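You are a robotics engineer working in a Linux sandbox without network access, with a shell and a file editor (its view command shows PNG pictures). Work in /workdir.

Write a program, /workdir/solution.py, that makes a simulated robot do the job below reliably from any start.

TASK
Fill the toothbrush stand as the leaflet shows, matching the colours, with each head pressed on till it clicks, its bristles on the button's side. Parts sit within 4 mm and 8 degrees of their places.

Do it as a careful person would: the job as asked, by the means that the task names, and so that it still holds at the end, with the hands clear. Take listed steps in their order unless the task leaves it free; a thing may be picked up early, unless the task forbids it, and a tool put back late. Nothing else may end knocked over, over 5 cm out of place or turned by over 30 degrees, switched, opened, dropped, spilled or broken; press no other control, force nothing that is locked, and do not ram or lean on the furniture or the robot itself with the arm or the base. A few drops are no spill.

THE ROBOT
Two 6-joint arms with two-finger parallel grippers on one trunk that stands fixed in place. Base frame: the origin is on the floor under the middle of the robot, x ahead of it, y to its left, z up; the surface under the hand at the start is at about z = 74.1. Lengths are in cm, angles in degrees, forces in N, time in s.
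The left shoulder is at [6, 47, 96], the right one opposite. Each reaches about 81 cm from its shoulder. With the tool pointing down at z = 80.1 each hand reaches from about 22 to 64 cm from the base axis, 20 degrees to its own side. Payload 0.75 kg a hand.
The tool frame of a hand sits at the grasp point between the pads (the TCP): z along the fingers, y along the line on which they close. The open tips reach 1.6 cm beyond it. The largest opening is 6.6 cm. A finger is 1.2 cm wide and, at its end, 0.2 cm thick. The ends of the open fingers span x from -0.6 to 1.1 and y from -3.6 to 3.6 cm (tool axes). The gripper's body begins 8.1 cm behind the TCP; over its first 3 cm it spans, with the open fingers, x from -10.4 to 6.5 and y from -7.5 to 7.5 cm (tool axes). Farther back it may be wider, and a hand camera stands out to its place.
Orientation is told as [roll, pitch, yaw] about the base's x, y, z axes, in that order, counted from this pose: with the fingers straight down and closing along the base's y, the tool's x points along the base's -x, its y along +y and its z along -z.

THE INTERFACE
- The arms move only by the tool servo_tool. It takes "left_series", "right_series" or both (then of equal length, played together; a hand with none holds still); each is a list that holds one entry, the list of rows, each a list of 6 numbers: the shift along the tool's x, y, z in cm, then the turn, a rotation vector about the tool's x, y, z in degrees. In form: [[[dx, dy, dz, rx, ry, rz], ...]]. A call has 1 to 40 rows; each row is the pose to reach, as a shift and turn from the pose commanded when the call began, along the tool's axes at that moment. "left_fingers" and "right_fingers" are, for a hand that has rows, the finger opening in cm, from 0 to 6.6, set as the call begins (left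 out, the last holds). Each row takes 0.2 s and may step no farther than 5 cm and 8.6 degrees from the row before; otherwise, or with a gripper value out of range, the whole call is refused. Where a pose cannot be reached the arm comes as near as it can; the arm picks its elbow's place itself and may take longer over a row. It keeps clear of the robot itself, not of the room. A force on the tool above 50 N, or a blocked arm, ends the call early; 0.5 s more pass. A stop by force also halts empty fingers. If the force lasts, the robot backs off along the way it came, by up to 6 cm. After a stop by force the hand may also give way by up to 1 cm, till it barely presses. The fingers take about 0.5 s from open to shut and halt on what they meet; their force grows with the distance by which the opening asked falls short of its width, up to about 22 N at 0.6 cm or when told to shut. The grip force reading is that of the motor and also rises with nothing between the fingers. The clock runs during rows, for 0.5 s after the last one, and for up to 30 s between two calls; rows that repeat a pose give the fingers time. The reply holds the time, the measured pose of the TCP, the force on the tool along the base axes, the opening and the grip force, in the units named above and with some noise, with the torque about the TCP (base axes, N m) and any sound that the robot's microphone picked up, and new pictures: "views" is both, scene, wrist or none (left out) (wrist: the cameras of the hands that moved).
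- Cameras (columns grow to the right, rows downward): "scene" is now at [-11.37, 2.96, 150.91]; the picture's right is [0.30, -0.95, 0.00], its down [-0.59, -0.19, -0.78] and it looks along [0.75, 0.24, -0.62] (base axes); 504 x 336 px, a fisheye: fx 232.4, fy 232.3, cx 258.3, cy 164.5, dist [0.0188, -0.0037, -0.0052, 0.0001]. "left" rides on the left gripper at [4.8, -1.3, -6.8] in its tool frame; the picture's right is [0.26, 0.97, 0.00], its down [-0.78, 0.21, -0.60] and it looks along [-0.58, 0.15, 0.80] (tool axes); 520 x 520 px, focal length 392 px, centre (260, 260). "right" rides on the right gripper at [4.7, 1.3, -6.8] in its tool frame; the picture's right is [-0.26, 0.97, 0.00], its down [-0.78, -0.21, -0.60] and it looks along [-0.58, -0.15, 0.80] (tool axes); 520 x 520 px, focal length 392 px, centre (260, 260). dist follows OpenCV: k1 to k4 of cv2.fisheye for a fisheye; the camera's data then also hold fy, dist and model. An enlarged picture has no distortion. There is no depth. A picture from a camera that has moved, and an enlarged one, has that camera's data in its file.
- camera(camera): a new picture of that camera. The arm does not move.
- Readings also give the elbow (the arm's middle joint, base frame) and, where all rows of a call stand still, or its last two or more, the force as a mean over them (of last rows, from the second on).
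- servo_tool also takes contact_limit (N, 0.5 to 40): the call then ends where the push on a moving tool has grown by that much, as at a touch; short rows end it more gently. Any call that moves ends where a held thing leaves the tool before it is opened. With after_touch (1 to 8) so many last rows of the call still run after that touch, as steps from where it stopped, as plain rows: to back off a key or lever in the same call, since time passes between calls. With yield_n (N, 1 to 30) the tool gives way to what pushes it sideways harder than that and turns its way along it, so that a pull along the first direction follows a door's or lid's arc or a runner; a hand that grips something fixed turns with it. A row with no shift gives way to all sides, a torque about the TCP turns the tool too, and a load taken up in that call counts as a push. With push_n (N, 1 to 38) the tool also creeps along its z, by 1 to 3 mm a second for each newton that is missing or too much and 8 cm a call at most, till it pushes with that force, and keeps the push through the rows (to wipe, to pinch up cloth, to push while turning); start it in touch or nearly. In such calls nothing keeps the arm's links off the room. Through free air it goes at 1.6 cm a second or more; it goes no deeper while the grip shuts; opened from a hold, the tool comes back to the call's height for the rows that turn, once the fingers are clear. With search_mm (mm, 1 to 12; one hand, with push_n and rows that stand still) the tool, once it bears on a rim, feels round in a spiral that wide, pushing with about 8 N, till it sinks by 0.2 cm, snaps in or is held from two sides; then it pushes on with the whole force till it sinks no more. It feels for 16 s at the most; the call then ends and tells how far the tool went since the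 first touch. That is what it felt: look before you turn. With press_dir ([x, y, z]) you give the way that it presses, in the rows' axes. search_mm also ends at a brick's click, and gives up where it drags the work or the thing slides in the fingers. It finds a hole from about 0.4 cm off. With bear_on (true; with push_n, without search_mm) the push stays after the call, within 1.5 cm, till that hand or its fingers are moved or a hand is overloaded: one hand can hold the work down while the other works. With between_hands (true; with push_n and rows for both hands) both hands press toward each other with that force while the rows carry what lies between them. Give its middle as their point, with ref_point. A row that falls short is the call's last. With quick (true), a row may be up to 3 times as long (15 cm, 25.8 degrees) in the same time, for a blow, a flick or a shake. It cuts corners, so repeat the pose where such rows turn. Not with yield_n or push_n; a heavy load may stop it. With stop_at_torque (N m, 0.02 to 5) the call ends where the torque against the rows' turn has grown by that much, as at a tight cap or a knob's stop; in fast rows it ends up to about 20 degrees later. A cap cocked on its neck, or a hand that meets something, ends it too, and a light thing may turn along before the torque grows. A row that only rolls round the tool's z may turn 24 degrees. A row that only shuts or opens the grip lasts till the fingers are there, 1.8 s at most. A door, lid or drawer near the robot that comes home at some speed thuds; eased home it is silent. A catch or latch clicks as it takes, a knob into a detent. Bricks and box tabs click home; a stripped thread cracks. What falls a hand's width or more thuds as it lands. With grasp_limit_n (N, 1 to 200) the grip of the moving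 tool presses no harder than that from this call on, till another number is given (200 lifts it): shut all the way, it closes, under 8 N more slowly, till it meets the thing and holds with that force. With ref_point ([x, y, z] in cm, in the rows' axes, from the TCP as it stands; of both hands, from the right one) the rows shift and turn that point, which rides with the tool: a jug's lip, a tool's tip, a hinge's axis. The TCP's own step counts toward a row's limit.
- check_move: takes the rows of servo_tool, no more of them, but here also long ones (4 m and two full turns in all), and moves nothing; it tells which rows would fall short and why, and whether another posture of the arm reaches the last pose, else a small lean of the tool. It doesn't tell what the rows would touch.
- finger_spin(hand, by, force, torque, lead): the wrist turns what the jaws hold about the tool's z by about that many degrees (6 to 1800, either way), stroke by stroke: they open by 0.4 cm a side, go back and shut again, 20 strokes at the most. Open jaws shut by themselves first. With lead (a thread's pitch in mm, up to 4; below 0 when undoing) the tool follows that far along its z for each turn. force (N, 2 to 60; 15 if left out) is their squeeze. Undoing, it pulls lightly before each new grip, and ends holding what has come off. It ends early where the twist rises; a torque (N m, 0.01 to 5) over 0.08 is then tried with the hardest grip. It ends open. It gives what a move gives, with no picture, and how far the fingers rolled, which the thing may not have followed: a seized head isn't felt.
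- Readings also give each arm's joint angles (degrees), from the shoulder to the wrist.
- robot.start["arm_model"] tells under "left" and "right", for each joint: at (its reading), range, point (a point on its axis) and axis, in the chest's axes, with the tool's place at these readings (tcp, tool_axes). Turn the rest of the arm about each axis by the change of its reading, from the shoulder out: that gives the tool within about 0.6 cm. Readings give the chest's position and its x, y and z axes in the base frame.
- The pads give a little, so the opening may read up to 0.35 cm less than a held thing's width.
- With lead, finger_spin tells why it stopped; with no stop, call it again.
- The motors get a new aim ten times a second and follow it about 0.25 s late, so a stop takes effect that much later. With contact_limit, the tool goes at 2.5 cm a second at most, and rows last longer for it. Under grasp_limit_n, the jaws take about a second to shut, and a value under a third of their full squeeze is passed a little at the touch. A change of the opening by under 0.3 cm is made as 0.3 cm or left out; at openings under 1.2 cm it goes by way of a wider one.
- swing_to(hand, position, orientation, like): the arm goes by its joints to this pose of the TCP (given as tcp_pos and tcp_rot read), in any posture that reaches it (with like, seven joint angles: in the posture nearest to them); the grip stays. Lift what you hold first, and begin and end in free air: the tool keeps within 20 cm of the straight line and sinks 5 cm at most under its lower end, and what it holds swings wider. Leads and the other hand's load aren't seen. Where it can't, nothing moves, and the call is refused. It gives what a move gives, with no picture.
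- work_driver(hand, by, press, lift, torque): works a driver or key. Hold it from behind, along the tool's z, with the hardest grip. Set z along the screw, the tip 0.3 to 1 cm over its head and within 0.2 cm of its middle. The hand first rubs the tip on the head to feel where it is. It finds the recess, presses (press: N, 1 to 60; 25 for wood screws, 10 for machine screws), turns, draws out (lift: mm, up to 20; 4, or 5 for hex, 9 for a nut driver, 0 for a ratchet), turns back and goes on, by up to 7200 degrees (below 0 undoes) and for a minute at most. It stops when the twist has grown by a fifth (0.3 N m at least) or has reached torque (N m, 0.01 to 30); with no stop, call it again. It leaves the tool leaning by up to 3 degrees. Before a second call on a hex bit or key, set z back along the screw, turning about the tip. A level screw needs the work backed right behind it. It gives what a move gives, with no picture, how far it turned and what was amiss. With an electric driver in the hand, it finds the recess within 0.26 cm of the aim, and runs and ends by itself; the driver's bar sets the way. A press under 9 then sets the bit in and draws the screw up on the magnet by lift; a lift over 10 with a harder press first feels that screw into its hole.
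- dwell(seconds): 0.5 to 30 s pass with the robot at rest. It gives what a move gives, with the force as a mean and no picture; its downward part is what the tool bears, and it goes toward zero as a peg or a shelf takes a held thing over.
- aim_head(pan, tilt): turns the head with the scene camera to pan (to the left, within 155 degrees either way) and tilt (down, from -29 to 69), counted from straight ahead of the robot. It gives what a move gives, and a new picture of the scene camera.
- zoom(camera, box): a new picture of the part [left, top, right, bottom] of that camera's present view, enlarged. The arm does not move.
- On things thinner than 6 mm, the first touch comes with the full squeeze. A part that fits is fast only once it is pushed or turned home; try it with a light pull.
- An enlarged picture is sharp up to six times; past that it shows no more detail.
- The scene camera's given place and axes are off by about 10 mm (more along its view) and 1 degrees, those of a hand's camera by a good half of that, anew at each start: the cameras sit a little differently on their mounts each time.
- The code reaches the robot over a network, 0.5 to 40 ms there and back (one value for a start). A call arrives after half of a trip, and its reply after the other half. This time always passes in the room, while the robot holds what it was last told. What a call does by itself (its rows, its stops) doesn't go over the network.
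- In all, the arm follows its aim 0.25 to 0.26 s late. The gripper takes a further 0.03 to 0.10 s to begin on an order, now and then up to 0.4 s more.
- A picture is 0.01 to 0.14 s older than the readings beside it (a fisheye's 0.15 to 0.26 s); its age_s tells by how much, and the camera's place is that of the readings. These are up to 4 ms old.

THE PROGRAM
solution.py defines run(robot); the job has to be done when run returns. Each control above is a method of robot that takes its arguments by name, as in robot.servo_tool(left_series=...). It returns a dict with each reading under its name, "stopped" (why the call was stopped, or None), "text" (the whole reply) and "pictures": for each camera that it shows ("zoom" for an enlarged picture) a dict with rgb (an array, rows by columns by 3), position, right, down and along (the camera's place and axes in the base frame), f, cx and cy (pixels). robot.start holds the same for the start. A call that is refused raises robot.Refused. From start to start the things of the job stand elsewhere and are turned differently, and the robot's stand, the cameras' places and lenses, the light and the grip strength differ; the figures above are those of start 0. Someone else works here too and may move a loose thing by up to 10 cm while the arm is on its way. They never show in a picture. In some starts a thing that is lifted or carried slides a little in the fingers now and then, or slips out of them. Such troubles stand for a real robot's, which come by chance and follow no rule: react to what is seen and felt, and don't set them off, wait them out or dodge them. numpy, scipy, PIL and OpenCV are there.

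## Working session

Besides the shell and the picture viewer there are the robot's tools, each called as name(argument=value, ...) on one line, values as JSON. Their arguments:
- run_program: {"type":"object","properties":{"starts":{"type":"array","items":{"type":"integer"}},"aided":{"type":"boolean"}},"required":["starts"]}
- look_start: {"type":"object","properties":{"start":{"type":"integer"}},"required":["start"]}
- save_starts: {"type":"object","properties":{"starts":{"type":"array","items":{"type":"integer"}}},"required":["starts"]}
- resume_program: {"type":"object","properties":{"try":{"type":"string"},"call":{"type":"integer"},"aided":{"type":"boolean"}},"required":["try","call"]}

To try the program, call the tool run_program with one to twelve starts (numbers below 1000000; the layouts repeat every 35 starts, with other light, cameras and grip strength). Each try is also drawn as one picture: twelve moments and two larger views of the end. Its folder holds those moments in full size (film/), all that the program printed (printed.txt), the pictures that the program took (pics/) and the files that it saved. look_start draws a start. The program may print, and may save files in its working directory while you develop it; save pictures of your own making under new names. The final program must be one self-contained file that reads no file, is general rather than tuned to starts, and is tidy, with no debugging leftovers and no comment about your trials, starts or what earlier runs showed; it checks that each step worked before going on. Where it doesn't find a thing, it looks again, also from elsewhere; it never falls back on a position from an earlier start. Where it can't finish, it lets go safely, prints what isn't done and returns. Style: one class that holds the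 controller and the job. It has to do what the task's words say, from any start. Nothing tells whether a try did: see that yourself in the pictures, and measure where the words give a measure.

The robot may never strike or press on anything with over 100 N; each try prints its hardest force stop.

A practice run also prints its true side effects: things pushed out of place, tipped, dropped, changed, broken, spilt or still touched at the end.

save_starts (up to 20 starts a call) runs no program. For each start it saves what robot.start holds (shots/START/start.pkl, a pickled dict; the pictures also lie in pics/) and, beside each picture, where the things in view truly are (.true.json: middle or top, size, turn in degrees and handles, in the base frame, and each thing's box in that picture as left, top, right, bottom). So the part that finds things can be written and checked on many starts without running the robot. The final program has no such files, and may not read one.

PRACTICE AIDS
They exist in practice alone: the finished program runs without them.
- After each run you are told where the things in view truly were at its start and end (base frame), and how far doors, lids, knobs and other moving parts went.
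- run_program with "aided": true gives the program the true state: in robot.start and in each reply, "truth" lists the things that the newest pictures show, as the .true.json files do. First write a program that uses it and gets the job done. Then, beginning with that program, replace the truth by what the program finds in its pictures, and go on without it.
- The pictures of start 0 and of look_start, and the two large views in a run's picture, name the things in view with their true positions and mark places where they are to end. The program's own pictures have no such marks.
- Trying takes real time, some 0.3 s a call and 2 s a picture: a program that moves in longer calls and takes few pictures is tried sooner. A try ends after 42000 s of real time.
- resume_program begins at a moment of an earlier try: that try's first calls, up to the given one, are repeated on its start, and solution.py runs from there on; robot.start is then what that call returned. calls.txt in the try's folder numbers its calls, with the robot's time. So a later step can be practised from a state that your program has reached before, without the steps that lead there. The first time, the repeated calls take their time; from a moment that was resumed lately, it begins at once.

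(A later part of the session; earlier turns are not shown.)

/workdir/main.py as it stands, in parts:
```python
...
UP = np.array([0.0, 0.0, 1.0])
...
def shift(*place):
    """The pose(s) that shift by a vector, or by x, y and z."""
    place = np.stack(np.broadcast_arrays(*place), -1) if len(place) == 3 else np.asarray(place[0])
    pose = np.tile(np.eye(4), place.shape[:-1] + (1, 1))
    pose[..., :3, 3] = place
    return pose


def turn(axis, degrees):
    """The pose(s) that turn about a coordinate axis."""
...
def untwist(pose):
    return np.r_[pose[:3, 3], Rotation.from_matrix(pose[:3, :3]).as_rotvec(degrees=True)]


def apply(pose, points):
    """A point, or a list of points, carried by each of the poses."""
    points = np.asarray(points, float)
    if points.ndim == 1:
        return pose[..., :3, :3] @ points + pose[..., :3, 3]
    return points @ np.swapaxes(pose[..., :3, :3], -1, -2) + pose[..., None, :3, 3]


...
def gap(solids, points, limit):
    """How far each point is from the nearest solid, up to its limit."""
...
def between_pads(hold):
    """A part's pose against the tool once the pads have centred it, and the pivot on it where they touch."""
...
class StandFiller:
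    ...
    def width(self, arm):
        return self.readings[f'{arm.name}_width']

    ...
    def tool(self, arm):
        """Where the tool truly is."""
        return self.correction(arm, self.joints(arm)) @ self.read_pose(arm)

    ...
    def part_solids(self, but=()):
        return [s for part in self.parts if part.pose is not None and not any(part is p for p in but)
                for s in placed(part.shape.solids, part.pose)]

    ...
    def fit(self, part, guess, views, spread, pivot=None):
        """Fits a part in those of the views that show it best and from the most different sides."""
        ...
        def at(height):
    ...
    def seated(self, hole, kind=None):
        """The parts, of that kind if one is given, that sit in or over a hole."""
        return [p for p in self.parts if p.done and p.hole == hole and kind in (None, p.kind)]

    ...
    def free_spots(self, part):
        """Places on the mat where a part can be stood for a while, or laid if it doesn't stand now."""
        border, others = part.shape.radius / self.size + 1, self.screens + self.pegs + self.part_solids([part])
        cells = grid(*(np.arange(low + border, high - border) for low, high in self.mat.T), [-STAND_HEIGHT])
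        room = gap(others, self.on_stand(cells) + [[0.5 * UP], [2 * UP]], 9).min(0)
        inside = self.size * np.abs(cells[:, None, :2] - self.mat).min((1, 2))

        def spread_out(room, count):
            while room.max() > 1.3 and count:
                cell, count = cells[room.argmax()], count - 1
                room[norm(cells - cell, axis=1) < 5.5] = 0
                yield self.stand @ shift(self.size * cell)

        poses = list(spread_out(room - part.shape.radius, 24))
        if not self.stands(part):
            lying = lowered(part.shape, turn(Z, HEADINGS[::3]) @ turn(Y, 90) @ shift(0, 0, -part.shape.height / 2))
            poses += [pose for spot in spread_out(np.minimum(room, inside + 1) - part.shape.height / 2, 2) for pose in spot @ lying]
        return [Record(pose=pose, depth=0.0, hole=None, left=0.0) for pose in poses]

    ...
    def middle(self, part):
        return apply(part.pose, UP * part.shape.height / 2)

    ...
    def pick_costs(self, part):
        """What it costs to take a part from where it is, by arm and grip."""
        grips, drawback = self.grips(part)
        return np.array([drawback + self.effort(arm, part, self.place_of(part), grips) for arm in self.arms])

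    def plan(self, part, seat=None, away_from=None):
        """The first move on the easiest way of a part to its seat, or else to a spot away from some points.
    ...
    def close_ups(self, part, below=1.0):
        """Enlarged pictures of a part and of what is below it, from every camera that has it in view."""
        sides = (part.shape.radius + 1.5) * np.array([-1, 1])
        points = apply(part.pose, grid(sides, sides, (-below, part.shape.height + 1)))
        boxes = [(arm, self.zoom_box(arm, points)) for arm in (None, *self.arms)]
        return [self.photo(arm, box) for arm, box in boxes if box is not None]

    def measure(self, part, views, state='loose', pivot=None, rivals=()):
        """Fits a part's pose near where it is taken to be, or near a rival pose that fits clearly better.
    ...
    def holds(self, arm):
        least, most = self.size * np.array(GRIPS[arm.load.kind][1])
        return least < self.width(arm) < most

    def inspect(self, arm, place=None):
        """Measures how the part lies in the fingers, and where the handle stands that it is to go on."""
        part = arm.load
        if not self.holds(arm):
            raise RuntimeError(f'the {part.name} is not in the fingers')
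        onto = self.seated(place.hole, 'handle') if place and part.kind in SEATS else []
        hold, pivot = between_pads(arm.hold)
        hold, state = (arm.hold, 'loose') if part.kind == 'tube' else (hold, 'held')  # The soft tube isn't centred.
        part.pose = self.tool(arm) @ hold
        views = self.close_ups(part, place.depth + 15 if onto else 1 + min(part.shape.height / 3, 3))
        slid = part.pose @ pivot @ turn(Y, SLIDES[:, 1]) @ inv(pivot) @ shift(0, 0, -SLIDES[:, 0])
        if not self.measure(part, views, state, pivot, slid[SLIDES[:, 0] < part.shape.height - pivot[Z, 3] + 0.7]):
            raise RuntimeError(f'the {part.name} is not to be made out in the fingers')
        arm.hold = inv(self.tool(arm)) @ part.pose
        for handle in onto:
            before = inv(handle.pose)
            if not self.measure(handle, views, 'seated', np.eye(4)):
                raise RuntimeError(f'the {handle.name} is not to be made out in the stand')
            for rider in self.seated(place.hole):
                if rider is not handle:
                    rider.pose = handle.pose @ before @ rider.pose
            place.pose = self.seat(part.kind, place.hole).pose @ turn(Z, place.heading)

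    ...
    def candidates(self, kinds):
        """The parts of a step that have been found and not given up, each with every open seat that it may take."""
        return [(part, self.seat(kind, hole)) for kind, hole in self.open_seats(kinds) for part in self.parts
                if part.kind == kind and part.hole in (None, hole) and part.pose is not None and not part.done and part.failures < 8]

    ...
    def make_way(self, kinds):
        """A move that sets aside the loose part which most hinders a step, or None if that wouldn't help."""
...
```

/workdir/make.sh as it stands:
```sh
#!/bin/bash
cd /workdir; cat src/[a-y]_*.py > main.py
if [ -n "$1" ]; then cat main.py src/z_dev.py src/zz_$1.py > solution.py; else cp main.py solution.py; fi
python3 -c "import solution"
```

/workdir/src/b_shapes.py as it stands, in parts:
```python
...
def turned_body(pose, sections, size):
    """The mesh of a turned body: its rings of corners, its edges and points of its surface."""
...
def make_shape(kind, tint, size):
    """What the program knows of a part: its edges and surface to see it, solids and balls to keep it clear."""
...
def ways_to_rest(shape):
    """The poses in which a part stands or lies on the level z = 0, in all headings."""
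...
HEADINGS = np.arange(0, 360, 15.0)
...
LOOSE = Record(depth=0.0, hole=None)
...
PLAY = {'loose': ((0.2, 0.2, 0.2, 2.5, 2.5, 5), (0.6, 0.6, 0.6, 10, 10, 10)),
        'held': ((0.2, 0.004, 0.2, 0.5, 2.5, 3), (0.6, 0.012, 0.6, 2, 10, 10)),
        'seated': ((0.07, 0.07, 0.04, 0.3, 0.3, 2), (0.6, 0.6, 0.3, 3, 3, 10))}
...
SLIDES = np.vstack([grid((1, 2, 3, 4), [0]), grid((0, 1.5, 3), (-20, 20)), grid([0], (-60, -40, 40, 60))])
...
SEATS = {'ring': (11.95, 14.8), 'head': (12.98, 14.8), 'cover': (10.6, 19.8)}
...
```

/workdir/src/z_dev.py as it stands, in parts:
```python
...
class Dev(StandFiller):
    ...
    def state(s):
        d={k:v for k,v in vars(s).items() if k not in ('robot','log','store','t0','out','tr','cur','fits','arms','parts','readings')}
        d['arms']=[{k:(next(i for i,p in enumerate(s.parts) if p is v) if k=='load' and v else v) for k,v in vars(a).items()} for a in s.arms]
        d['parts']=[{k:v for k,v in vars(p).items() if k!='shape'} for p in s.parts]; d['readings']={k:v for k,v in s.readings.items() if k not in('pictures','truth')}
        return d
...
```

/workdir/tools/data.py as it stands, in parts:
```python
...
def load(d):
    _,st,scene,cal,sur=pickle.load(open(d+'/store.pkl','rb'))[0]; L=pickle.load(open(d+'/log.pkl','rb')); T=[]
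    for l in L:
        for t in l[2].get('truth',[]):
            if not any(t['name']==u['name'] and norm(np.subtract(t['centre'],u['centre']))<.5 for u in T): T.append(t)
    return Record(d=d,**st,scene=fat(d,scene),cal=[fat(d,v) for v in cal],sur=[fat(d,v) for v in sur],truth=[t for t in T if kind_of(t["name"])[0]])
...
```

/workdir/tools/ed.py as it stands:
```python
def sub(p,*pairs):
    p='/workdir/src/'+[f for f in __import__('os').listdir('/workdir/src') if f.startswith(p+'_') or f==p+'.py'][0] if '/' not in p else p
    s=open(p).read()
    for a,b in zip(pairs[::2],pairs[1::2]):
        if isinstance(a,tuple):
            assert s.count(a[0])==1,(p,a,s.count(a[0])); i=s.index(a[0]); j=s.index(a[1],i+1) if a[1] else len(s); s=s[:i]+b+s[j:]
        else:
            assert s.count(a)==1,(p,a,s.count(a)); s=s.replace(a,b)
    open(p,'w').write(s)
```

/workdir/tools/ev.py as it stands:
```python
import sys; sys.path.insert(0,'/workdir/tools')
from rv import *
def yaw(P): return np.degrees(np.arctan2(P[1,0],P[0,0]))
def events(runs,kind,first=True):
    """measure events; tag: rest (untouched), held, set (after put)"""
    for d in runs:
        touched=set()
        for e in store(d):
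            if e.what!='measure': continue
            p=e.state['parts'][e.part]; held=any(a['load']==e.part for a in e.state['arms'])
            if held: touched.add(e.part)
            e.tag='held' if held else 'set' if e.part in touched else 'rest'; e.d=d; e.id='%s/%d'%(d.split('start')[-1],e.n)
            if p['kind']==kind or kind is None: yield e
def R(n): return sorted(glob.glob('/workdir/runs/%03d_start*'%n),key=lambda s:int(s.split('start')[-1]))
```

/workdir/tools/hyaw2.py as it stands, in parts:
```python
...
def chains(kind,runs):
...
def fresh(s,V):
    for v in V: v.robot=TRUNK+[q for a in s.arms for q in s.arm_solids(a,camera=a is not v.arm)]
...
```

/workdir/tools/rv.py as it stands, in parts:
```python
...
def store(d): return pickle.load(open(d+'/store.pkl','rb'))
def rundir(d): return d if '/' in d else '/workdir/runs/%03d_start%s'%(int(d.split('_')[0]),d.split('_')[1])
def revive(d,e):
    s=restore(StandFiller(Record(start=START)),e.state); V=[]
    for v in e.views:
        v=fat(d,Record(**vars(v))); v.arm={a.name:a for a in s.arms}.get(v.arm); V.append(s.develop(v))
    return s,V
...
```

View /tmp/a.png

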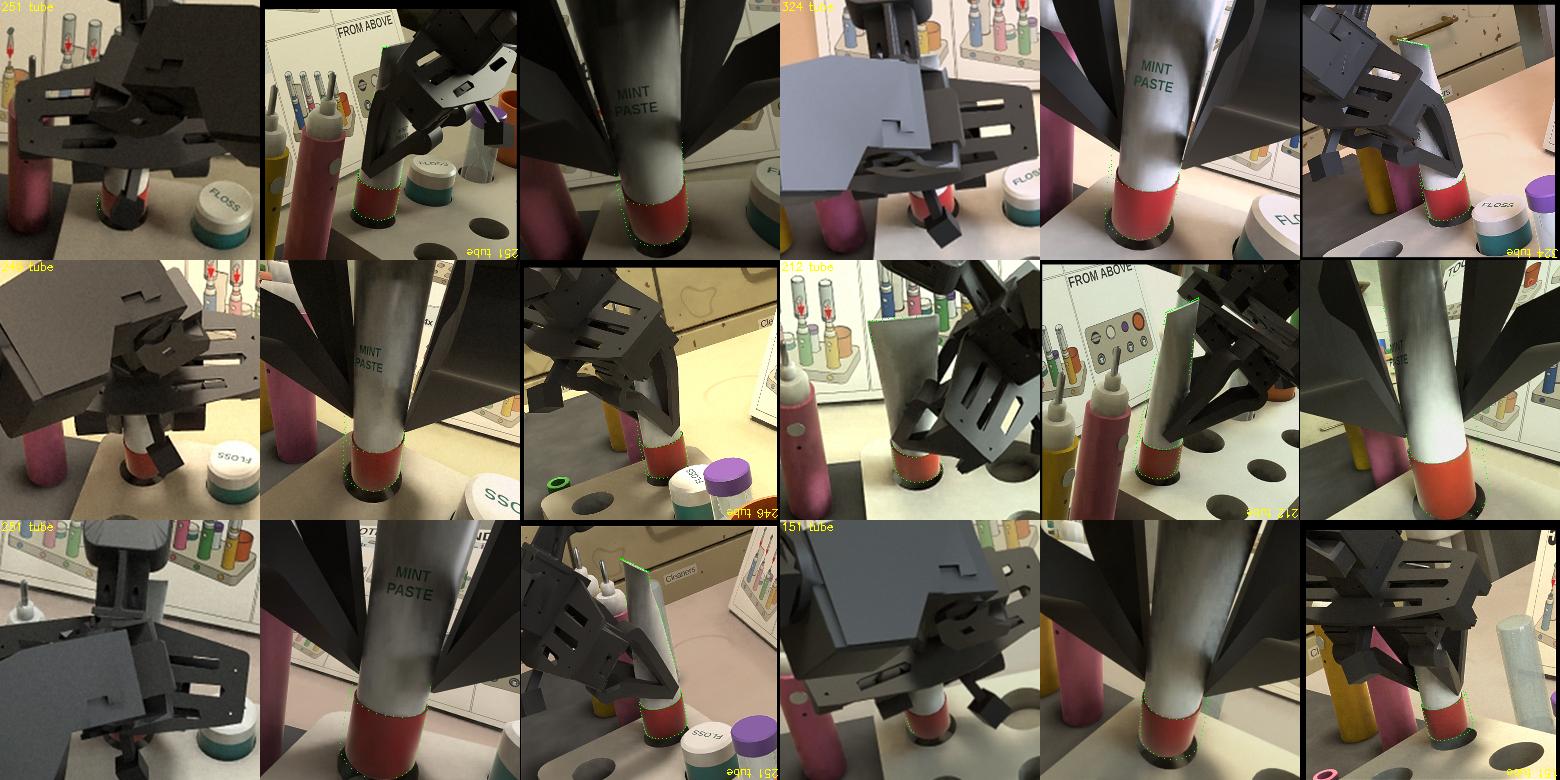

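```bash
cd /workdir; export OMP_NUM_THREADS=1 OPENBLAS_NUM_THREADS=1; cat > /tmp/e1.py <<'EOF'
import sys; sys.path.insert(0,'/workdir/tools')
from ed import sub
sub('h', "        hold, state = (arm.hold, 'loose') if part.kind == 'tube' else (hold, 'held')  # The soft tube isn't centred.\n", "",
"views, state, pivot, slid[", "views, 'held', pivot, slid[")
sub('b', "def make_shape(kind, tint, size):", "def make_shape(kind, tint, size, squash=np.eye(4)):", "turned_body(pose, sections, size)\n        heights", "turned_body(squash @ pose, sections, size)\n        heights")
EOF
python3 /tmp/e1.py && ./make.sh full
cat > /tmp/t.py <<'EOF'
import sys; sys.path.insert(0,'/workdir/tools')
from hyaw2 import *
for d,ch,fin in chains('tube',(20,18)):
    e=ch[-1]; s,V=revive(d,e); fresh(s,V); arm=[a for a in s.arms if a.load][0]; p=arm.load
    hold,pv=between_pads(inv(s.tool(arm))@e.fit.pose); ac=inv(hold)[:,Y]; F=p.shape.faces.at; full=np.ptp(F[abs(F[:,2]-pv[2,3])<.5]@ac[:3]); r=[]
    ks=np.arange(.7,1.01,.03)
    for k in ks:
        p.shape=make_shape('tube',None,s.size,np.eye(4)-(1-k)*np.outer(ac,ac)); f=s.fit(p,s.fit(p,s.tool(arm)@hold,V,PLAY['held'][1],pv).pose,V,PLAY['held'][0],pv); r.append((f.edges,untwist(inv(f.pose)@fin.fit.pose)[5]))
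    r=np.array(r); i=r[:,0].argmax(); print(d[-10:],'w %.2f full %.2f ratio %.2f best %.2f e %.2f (%.2f) yaw %.1f (%.1f) head %.0f'%(s.width(arm),full,s.width(arm)/full,ks[i],r[i,0],r[-1,0],r[i,1],r[-1,1],np.degrees(np.arctan(ac[0]/ac[1]))))
EOF
python3 /tmp/t.py
```

```text
020_start7 w 2.94 full 3.24 ratio 0.91 best 0.91 e 0.58 (0.43) yaw -1.0 (-1.5) head -15
20_start14 w 2.83 full 3.27 ratio 0.87 best 0.88 e 0.65 (0.37) yaw 0.4 (0.8) head -2
20_start16 w 2.47 full 3.01 ratio 0.82 best 0.85 e 0.57 (0.30) yaw 0.3 (9.8) head -17
20_start18 w 2.48 full 3.04 ratio 0.82 best 0.82 e 0.59 (0.37) yaw 0.6 (3.6) head -63
20_start36 w 2.93 full 3.21 ratio 0.91 best 0.91 e 0.59 (0.42) yaw -0.1 (-0.4) head 2
20_start44 w 2.64 full 3.05 ratio 0.87 best 0.91 e 0.46 (0.30) yaw -3.6 (5.7) head -16
20_start45 w 2.74 full 3.11 ratio 0.88 best 0.88 e 0.63 (0.41) yaw -2.1 (-0.7) head 2
20_start46 w 2.56 full 2.92 ratio 0.88 best 0.91 e 0.72 (0.41) yaw -9.1 (2.0) head 7
018_start1 w 3.07 full 3.23 ratio 0.95 best 0.94 e 0.59 (0.52) yaw 5.0 (7.1) head -2
018_start2 w 3.15 full 3.28 ratio 0.96 best 0.94 e 0.65 (0.52) yaw 5.2 (11.9) head -8
018_start2 w 3.07 full 3.26 ratio 0.94 best 0.94 e 0.64 (0.54) yaw 3.2 (3.1) head 8
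018_start2 w 3.07 full 3.28 ratio 0.93 best 0.94 e 0.66 (0.55) yaw 3.6 (4.6) head -4
018_start4 w 3.05 full 3.24 ratio 0.94 best 0.94 e 0.53 (0.41) yaw -2.9 (0.4) head 8
018_start5 w 3.02 full 3.19 ratio 0.95 best 0.94 e 0.55 (0.40) yaw -9.9 (-4.3) head 3
018_start6 w 2.52 full 3.03 ratio 0.83 best 0.85 e 0.64 (0.38) yaw -0.9 (4.7) head -14
018_start9 w 3.00 full 3.09 ratio 0.97 best 1.00 e 0.60 (0.60) yaw -4.6 (-4.6) head -14
18_start10 w 2.83 full 3.08 ratio 0.92 best 0.91 e 0.57 (0.40) yaw 3.5 (11.6) head 1
18_start11 w 2.78 full 2.90 ratio 0.96 best 0.94 e 0.59 (0.47) yaw -1.2 (4.0) head -1
18_start12 w 3.07 full 3.23 ratio 0.95 best 0.97 e 0.66 (0.56) yaw -2.2 (4.0) head -14
18_start13 w 2.84 full 3.09 ratio 0.92 best 0.94 e 0.73 (0.52) yaw 4.6 (9.0) head -4
```

```bash
cd /workdir; export OMP_NUM_THREADS=1 OPENBLAS_NUM_THREADS=1; cat > /tmp/e1.py <<'EOF'
import sys; sys.path.insert(0,'/workdir/tools')
from ed import sub
sub('h', ("    def inspect(self", "        for handle in onto:"),
'''    def squashed(self, arm, height):
        """The shape of a soft part that the fingers, at that height on it, have squeezed down to their opening."""
        part, across = arm.load, inv(arm.hold)[:, Y]
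        girth = part.shape.faces.at[np.abs(part.shape.faces.at[:, Z] - np.clip(height, 0, part.shape.height)) < 0.5]
        give = max(1 - self.width(arm) / np.ptp(girth @ across[:3]), 0)
        return make_shape(part.kind, part.tint, self.size, np.eye(4) - give * np.outer(across, across))

    def inspect(self, arm, place=None):
        """Measures how the part lies in the fingers, and where the handle stands that it is to go on."""
        part, shape = arm.load, arm.load.shape
        if not self.holds(arm):
            raise RuntimeError(f'the {part.name} is not in the fingers')
        onto = self.seated(place.hole, 'handle') if place and part.kind in SEATS else []
        hold, pivot = between_pads(arm.hold)
        part.pose = self.tool(arm) @ hold
        views = self.close_ups(part, place.depth + 15 if onto else 1 + min(shape.height / 3, 3))
        along, about = SLIDES[SLIDES[:, 0] < shape.height - pivot[Z, 3] + 0.7].T
        part.shape = self.squashed(arm, pivot[Z, 3]) if part.kind == 'tube' else shape
        found = self.measure(part, views, 'held', pivot, part.pose @ pivot @ turn(Y, about) @ inv(pivot) @ shift(0, 0, -along))
        part.shape = shape
        if not found:
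            raise RuntimeError(f'the {part.name} is not to be made out in the fingers')
        arm.hold = inv(self.tool(arm)) @ part.pose
''')
EOF
python3 /tmp/e1.py && ./make.sh full
cat > /tmp/t.py <<'EOF'
import sys; sys.path.insert(0,'/workdir/tools')
from hyaw2 import *
O={}
for d,ch,fin in chains('tube',(20,18)):
  SV=[revive(d,e) for e in ch]; H0=[a for a in SV[0][0].arms if a.load][0].hold
  for c in ((3,10),(1,10),(.1,.1)):
    hold=H0; PLAY['held']=(PLAY['held'][0][:5]+(c[0],),PLAY['held'][1][:5]+(c[1],))
    for s,V in SV:
        fresh(s,V); arm=[a for a in s.arms if a.load][0]; p=arm.load; arm.hold=hold
        s.close_ups=lambda *a:V; s.holds=lambda a:True; s.inspect(arm); hold=arm.hold
    O.setdefault(c,[]).append(untwist(inv(p.pose)@fin.fit.pose)[5])
for c,v in O.items(): print(c,np.std(v),np.round(v).astype(int))
EOF
python3 /tmp/t.py
```

```text
(3, 10) 2.9643740935691656 [-1  0  2  0  0  5 -1 -5  6  4  4  3  2 -4 -1 -4  5  0  2  2]
(1, 10) 2.9007844566083536 [-1  0  2  0  0  3 -2 -3  6  4  4  1  4 -4 -2 -3  6 -1  1  2]
(0.1, 0.1) 3.0639110646411867 [ 0  0  0  0  1  0 -3  3  5  3  3  0  4 -4  0 -5  9 -2  0  2]
```

```bash
cd /workdir; export OMP_NUM_THREADS=1 OPENBLAS_NUM_THREADS=1; cat > tools/lie.py <<'EOF'
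import sys; sys.path.insert(0,'/workdir/tools')
from ev import *
rng=np.random.default_rng(1)
for kind in sys.argv[1].split(','):
  o=[]; t0=time.time()
  for dd in ('20_14','20_45','20_36'):
    d=rundir(dd); E=[e for e in store(d) if e.what=='carry']
    e=[e for e in E if any(p['kind']==kind and not p['done'] for p in e.state['parts'])][-1]; s,_=revive(d,e)
    p=[p for p in s.parts if p.kind==kind and not p.done][0]; seat=[c for c in s.candidates((kind,)) if c[0] is p][0][1]; W=ways_to_rest(p.shape); W=W[W[:,2,2]<.5]; n=0
    while n<int(sys.argv[2]):
        xy=rng.uniform((27,-35),(58,35)); Rr=W[rng.integers(len(W))]; P=shift(*xy,0)@shift(-apply(Rr,UP*p.shape.height/2)*(1,1,0))@Rr
        on=gap(s.ground[:1],apply(shift(0,0,s.table_top)@P,p.shape.corners)*(1,1,0)+(s.mat_top-.1)*UP,1)<0
        if 0<on.mean()<1 and not gap(s.ground[:1],np.r_[xy,s.mat_top-.1][None],1)[0]<0: continue
        P=shift(0,0,s.mat_top if on.any() else s.table_top)@P
        if gap(s.screens+s.pegs+s.part_solids([p]),apply(P,p.shape.faces.at),1).min()<0: continue
        n+=1; p.pose=P; p.place=LOOSE; m=s.plan(p,seat); o.append(m.cost)
        if not np.isfinite(m.cost):
            L=inv(s.stand)@P; print('  ',dd,kind,'mid',xy,'local',apply(L,UP*p.shape.height/2)[:2],'top toward %.0f'%np.degrees(np.arctan2(P[1,2],P[0,2])),'pick %.1f'%s.pick_costs(p).min(),'gap %.1f'%gap(s.screens+s.pegs+s.part_solids([p]),apply(P,p.shape.faces.at),9).min(),'way',bool(s.make_way((kind,))))
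  print(kind,np.round(o,1),'%.0fs'%(time.time()-t0),flush=True)
EOF
python3 tools/lie.py handle,head,tube 8 > /tmp/o1 & python3 tools/lie.py mug,timer,cover 6 >/tmp/o2; wait; cat /tmp/o1 /tmp/o2
```

```text
   20_14 handle mid [ 56.41 -13.17] local [  5.88 -18.23] top toward 45 pick 2.6 gap 1.8 way False
   20_14 handle mid [ 41.06 -25.62] local [ -9.99 -30.01] top toward 135 pick 3.7 gap 0.7 way True
   20_14 handle mid [31.98 32.89] local [-16.57  28.84] top toward 90 pick inf gap 1.4 way True
handle [ inf  inf  inf 13.7  1.7  5.6  7.1  7.4  2.   8.7  8.2  3.8  8.4  9.3 10.3  3.   2.6 10.1  7.1  5.5  2.2  2.2  6.4  3.8] 103s
   20_14 head mid [45.76 25.29] local [-3.13 20.65] top toward -165 pick 4.0 gap 3.6 way True
   20_36 head mid [56.9 10.2] local [ 7.04 23.58] top toward 45 pick inf gap 0.3 way True
head [17.5 11.1  inf 11.2  7.4 10.   9.5 11.8 14.4  6.2  6.4  3.7  9.4 14.3 14.5  9.2  8.7 13.1 13.2  5.6  inf  4.3  9.8 15.4] 104s
   20_14 tube mid [ 29.02 -31.35] local [-22.25 -35.22] top toward -150 pick 2.5 gap 8.1 way False
   20_14 tube mid [27.09 -9.39] local [-23.26 -13.2 ] top toward -15 pick 3.3 gap 5.4 way True
   20_14 tube mid [41.79 -7.99] local [ -8.51 -12.43] top toward 105 pick inf gap 0.5 way True
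   20_14 tube mid [ 28.19 -28.58] local [-22.96 -32.42] top toward -150 pick 2.6 gap 6.5 way False
   20_45 tube mid [ 38.13 -28.9 ] local [ -6.86 -25.79] top toward -105 pick inf gap 1.8 way True
   20_36 tube mid [57.41 16.24] local [ 6.89 29.65] top toward -150 pick 2.4 gap 1.0 way True
   20_36 tube mid [ 56.46 -19.16] local [ 9.78 -5.66] top toward -90 pick inf gap 0.8 way False
tube [ inf  inf 16.6  inf  9.6  inf  9.3  6.5  8.9  9.5  inf  8.9  8.4 14.3  3.4  2.9  inf 17.2  inf  3.1  8.9  2.3  2.5  6.4] 114s
   20_14 mug mid [46.88 24.68] local [-2.03 20.  ] top toward 75 pick inf gap 0.4 way True
mug [ inf  4.4  4.9  2.7 15.   9.1  8.6  9.   5.7  8.   8.9  8.9  9.8  7.7  6.   8.7 13.9  7.1] 51s
   20_14 timer mid [ 30.96 -19.42] local [-19.82 -23.39] top toward 165 pick 2.5 gap 4.2 way True
   20_14 timer mid [45.76 25.29] local [-3.13 20.65] top toward -90 pick inf gap 1.3 way True
   20_14 timer mid [ 51.27 -17.41] local [  0.56 -22.24] top toward 90 pick inf gap 0.1 way True
   20_14 timer mid [31.92 31.64] local [-16.69  27.59] top toward -75 pick inf gap 1.5 way True
   20_14 timer mid [ 28.43 -22.76] local [-22.49 -26.62] top toward 45 pick 1.1 gap 6.8 way True
   20_36 timer mid [47.78 13.5 ] local [-2.39 25.88] top toward -45 pick inf gap 1.7 way True
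timer [ inf  inf  inf  7.9  inf  inf  8.4 15.8  5.8  9.7  9.7  5.  22.6  inf  6.3  2.2  9.1  7.9] 250s
   20_36 cover mid [ 56.85 -16.52] local [ 9.88 -2.98] top toward 90 pick inf gap 1.2 way False
cover [1.9 3.1 1.4 3.5 1.4 3.5 2.7 3.  2.9 4.  2.5 1.8 8.7 3.8 6.1 2.  8.7 inf] 93s
```

```bash
cd /workdir; export OMP_NUM_THREADS=1 OPENBLAS_NUM_THREADS=1; cat > /tmp/e1.py <<'EOF'
import sys; sys.path.insert(0,'/workdir/tools')
from ed import sub
sub('g', ("            poses += [pose for spot in spread_out(np.minimum", "        return [Record(pose=pose, depth=0.0"),
'''            lying = [pose for spot in spread_out(np.minimum(room, inside + 1) - part.shape.radius, 4) for pose in spot @ lying]
            lying += list(shift(self.middle(part)) @ turn(Z, HEADINGS[3::3]) @ shift(-self.middle(part)) @ part.pose)
            poses += [pose for pose in lying if gap(others, apply(pose, part.shape.faces.at), 2).min() > 1.2
                      and abs(gap(self.ground, apply(pose, part.shape.corners), 1).min()) < 0.3]
''',
'"""Places on the mat where a part can be stood for a while, or laid if it doesn\'t stand now."""',
'"""Places on the mat where a part can be stood for a while; one that lies may also be laid there, or turned."""')
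EOF
python3 /tmp/e1.py && ./make.sh full; sed -i "s/,'way',bool(s.make_way((kind,)))//" tools/lie.py
python3 tools/lie.py handle,head,tube 8 > /tmp/o1 & python3 tools/lie.py mug,timer,cover 6 >/tmp/o2; wait; cat /tmp/o1 /tmp/o2
```

```text
   20_14 handle mid [31.98 32.89] local [-16.57  28.84] top toward 90 pick inf gap 1.4
handle [ 9.   9.7  inf  8.5  2.1  5.9  6.1  5.9  2.   8.7  8.2  3.8  7.6  9.1 10.3  3.   2.6 10.1  6.8  5.5  2.2  2.2  6.4  3.8] 105s
   20_36 head mid [56.9 10.2] local [ 7.04 23.58] top toward 45 pick inf gap 0.3
head [14.9 11.1 12.1 10.7  7.7 10.4 10.1 11.1 14.1  6.2  6.4  3.7  8.8 14.3 13.8  9.2  8.7 13.1 13.1  5.6  inf  4.3  9.9 15.5] 130s
   20_14 tube mid [41.79 -7.99] local [ -8.51 -12.43] top toward 105 pick inf gap 0.5
   20_45 tube mid [ 38.13 -28.9 ] local [ -6.86 -25.79] top toward -105 pick inf gap 1.8
   20_36 tube mid [ 56.46 -19.16] local [ 9.78 -5.66] top toward -90 pick inf gap 0.8
tube [15.5 18.5 14.2  inf  9.3 15.7 10.2 15.7  8.9  8.5  inf  8.8  8.7 14.3  5.3  2.4 11.3 16.5  inf  5.1  6.6  2.3  3.9  5.4] 48s
   20_14 mug mid [46.88 24.68] local [-2.03 20.  ] top toward 75 pick inf gap 0.4
mug [ inf  4.6  5.3  2.7 13.8  8.2  8.6  6.7  5.2  7.4  8.2  8.3  9.8  7.6  6.   8.7 13.9  7.1] 51s
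   20_14 timer mid [45.76 25.29] local [-3.13 20.65] top toward -90 pick inf gap 1.3
   20_14 timer mid [ 51.27 -17.41] local [  0.56 -22.24] top toward 90 pick inf gap 0.1
   20_14 timer mid [31.92 31.64] local [-16.69  27.59] top toward -75 pick inf gap 1.5
   20_36 timer mid [47.78 13.5 ] local [-2.39 25.88] top toward -45 pick inf gap 1.7
timer [ 7.9  inf  inf  7.9  inf  6.3  8.4 15.8  5.8  9.4  8.2  5.  12.9  inf  6.1  2.2  9.6  8.8] 88s
   20_36 cover mid [ 56.85 -16.52] local [ 9.88 -2.98] top toward 90 pick inf gap 1.2
cover [1.9 3.1 1.4 3.5 1.4 3.5 2.7 3.  2.9 4.  2.5 1.8 8.7 3.8 6.1 2.  8.7 inf] 131s
```

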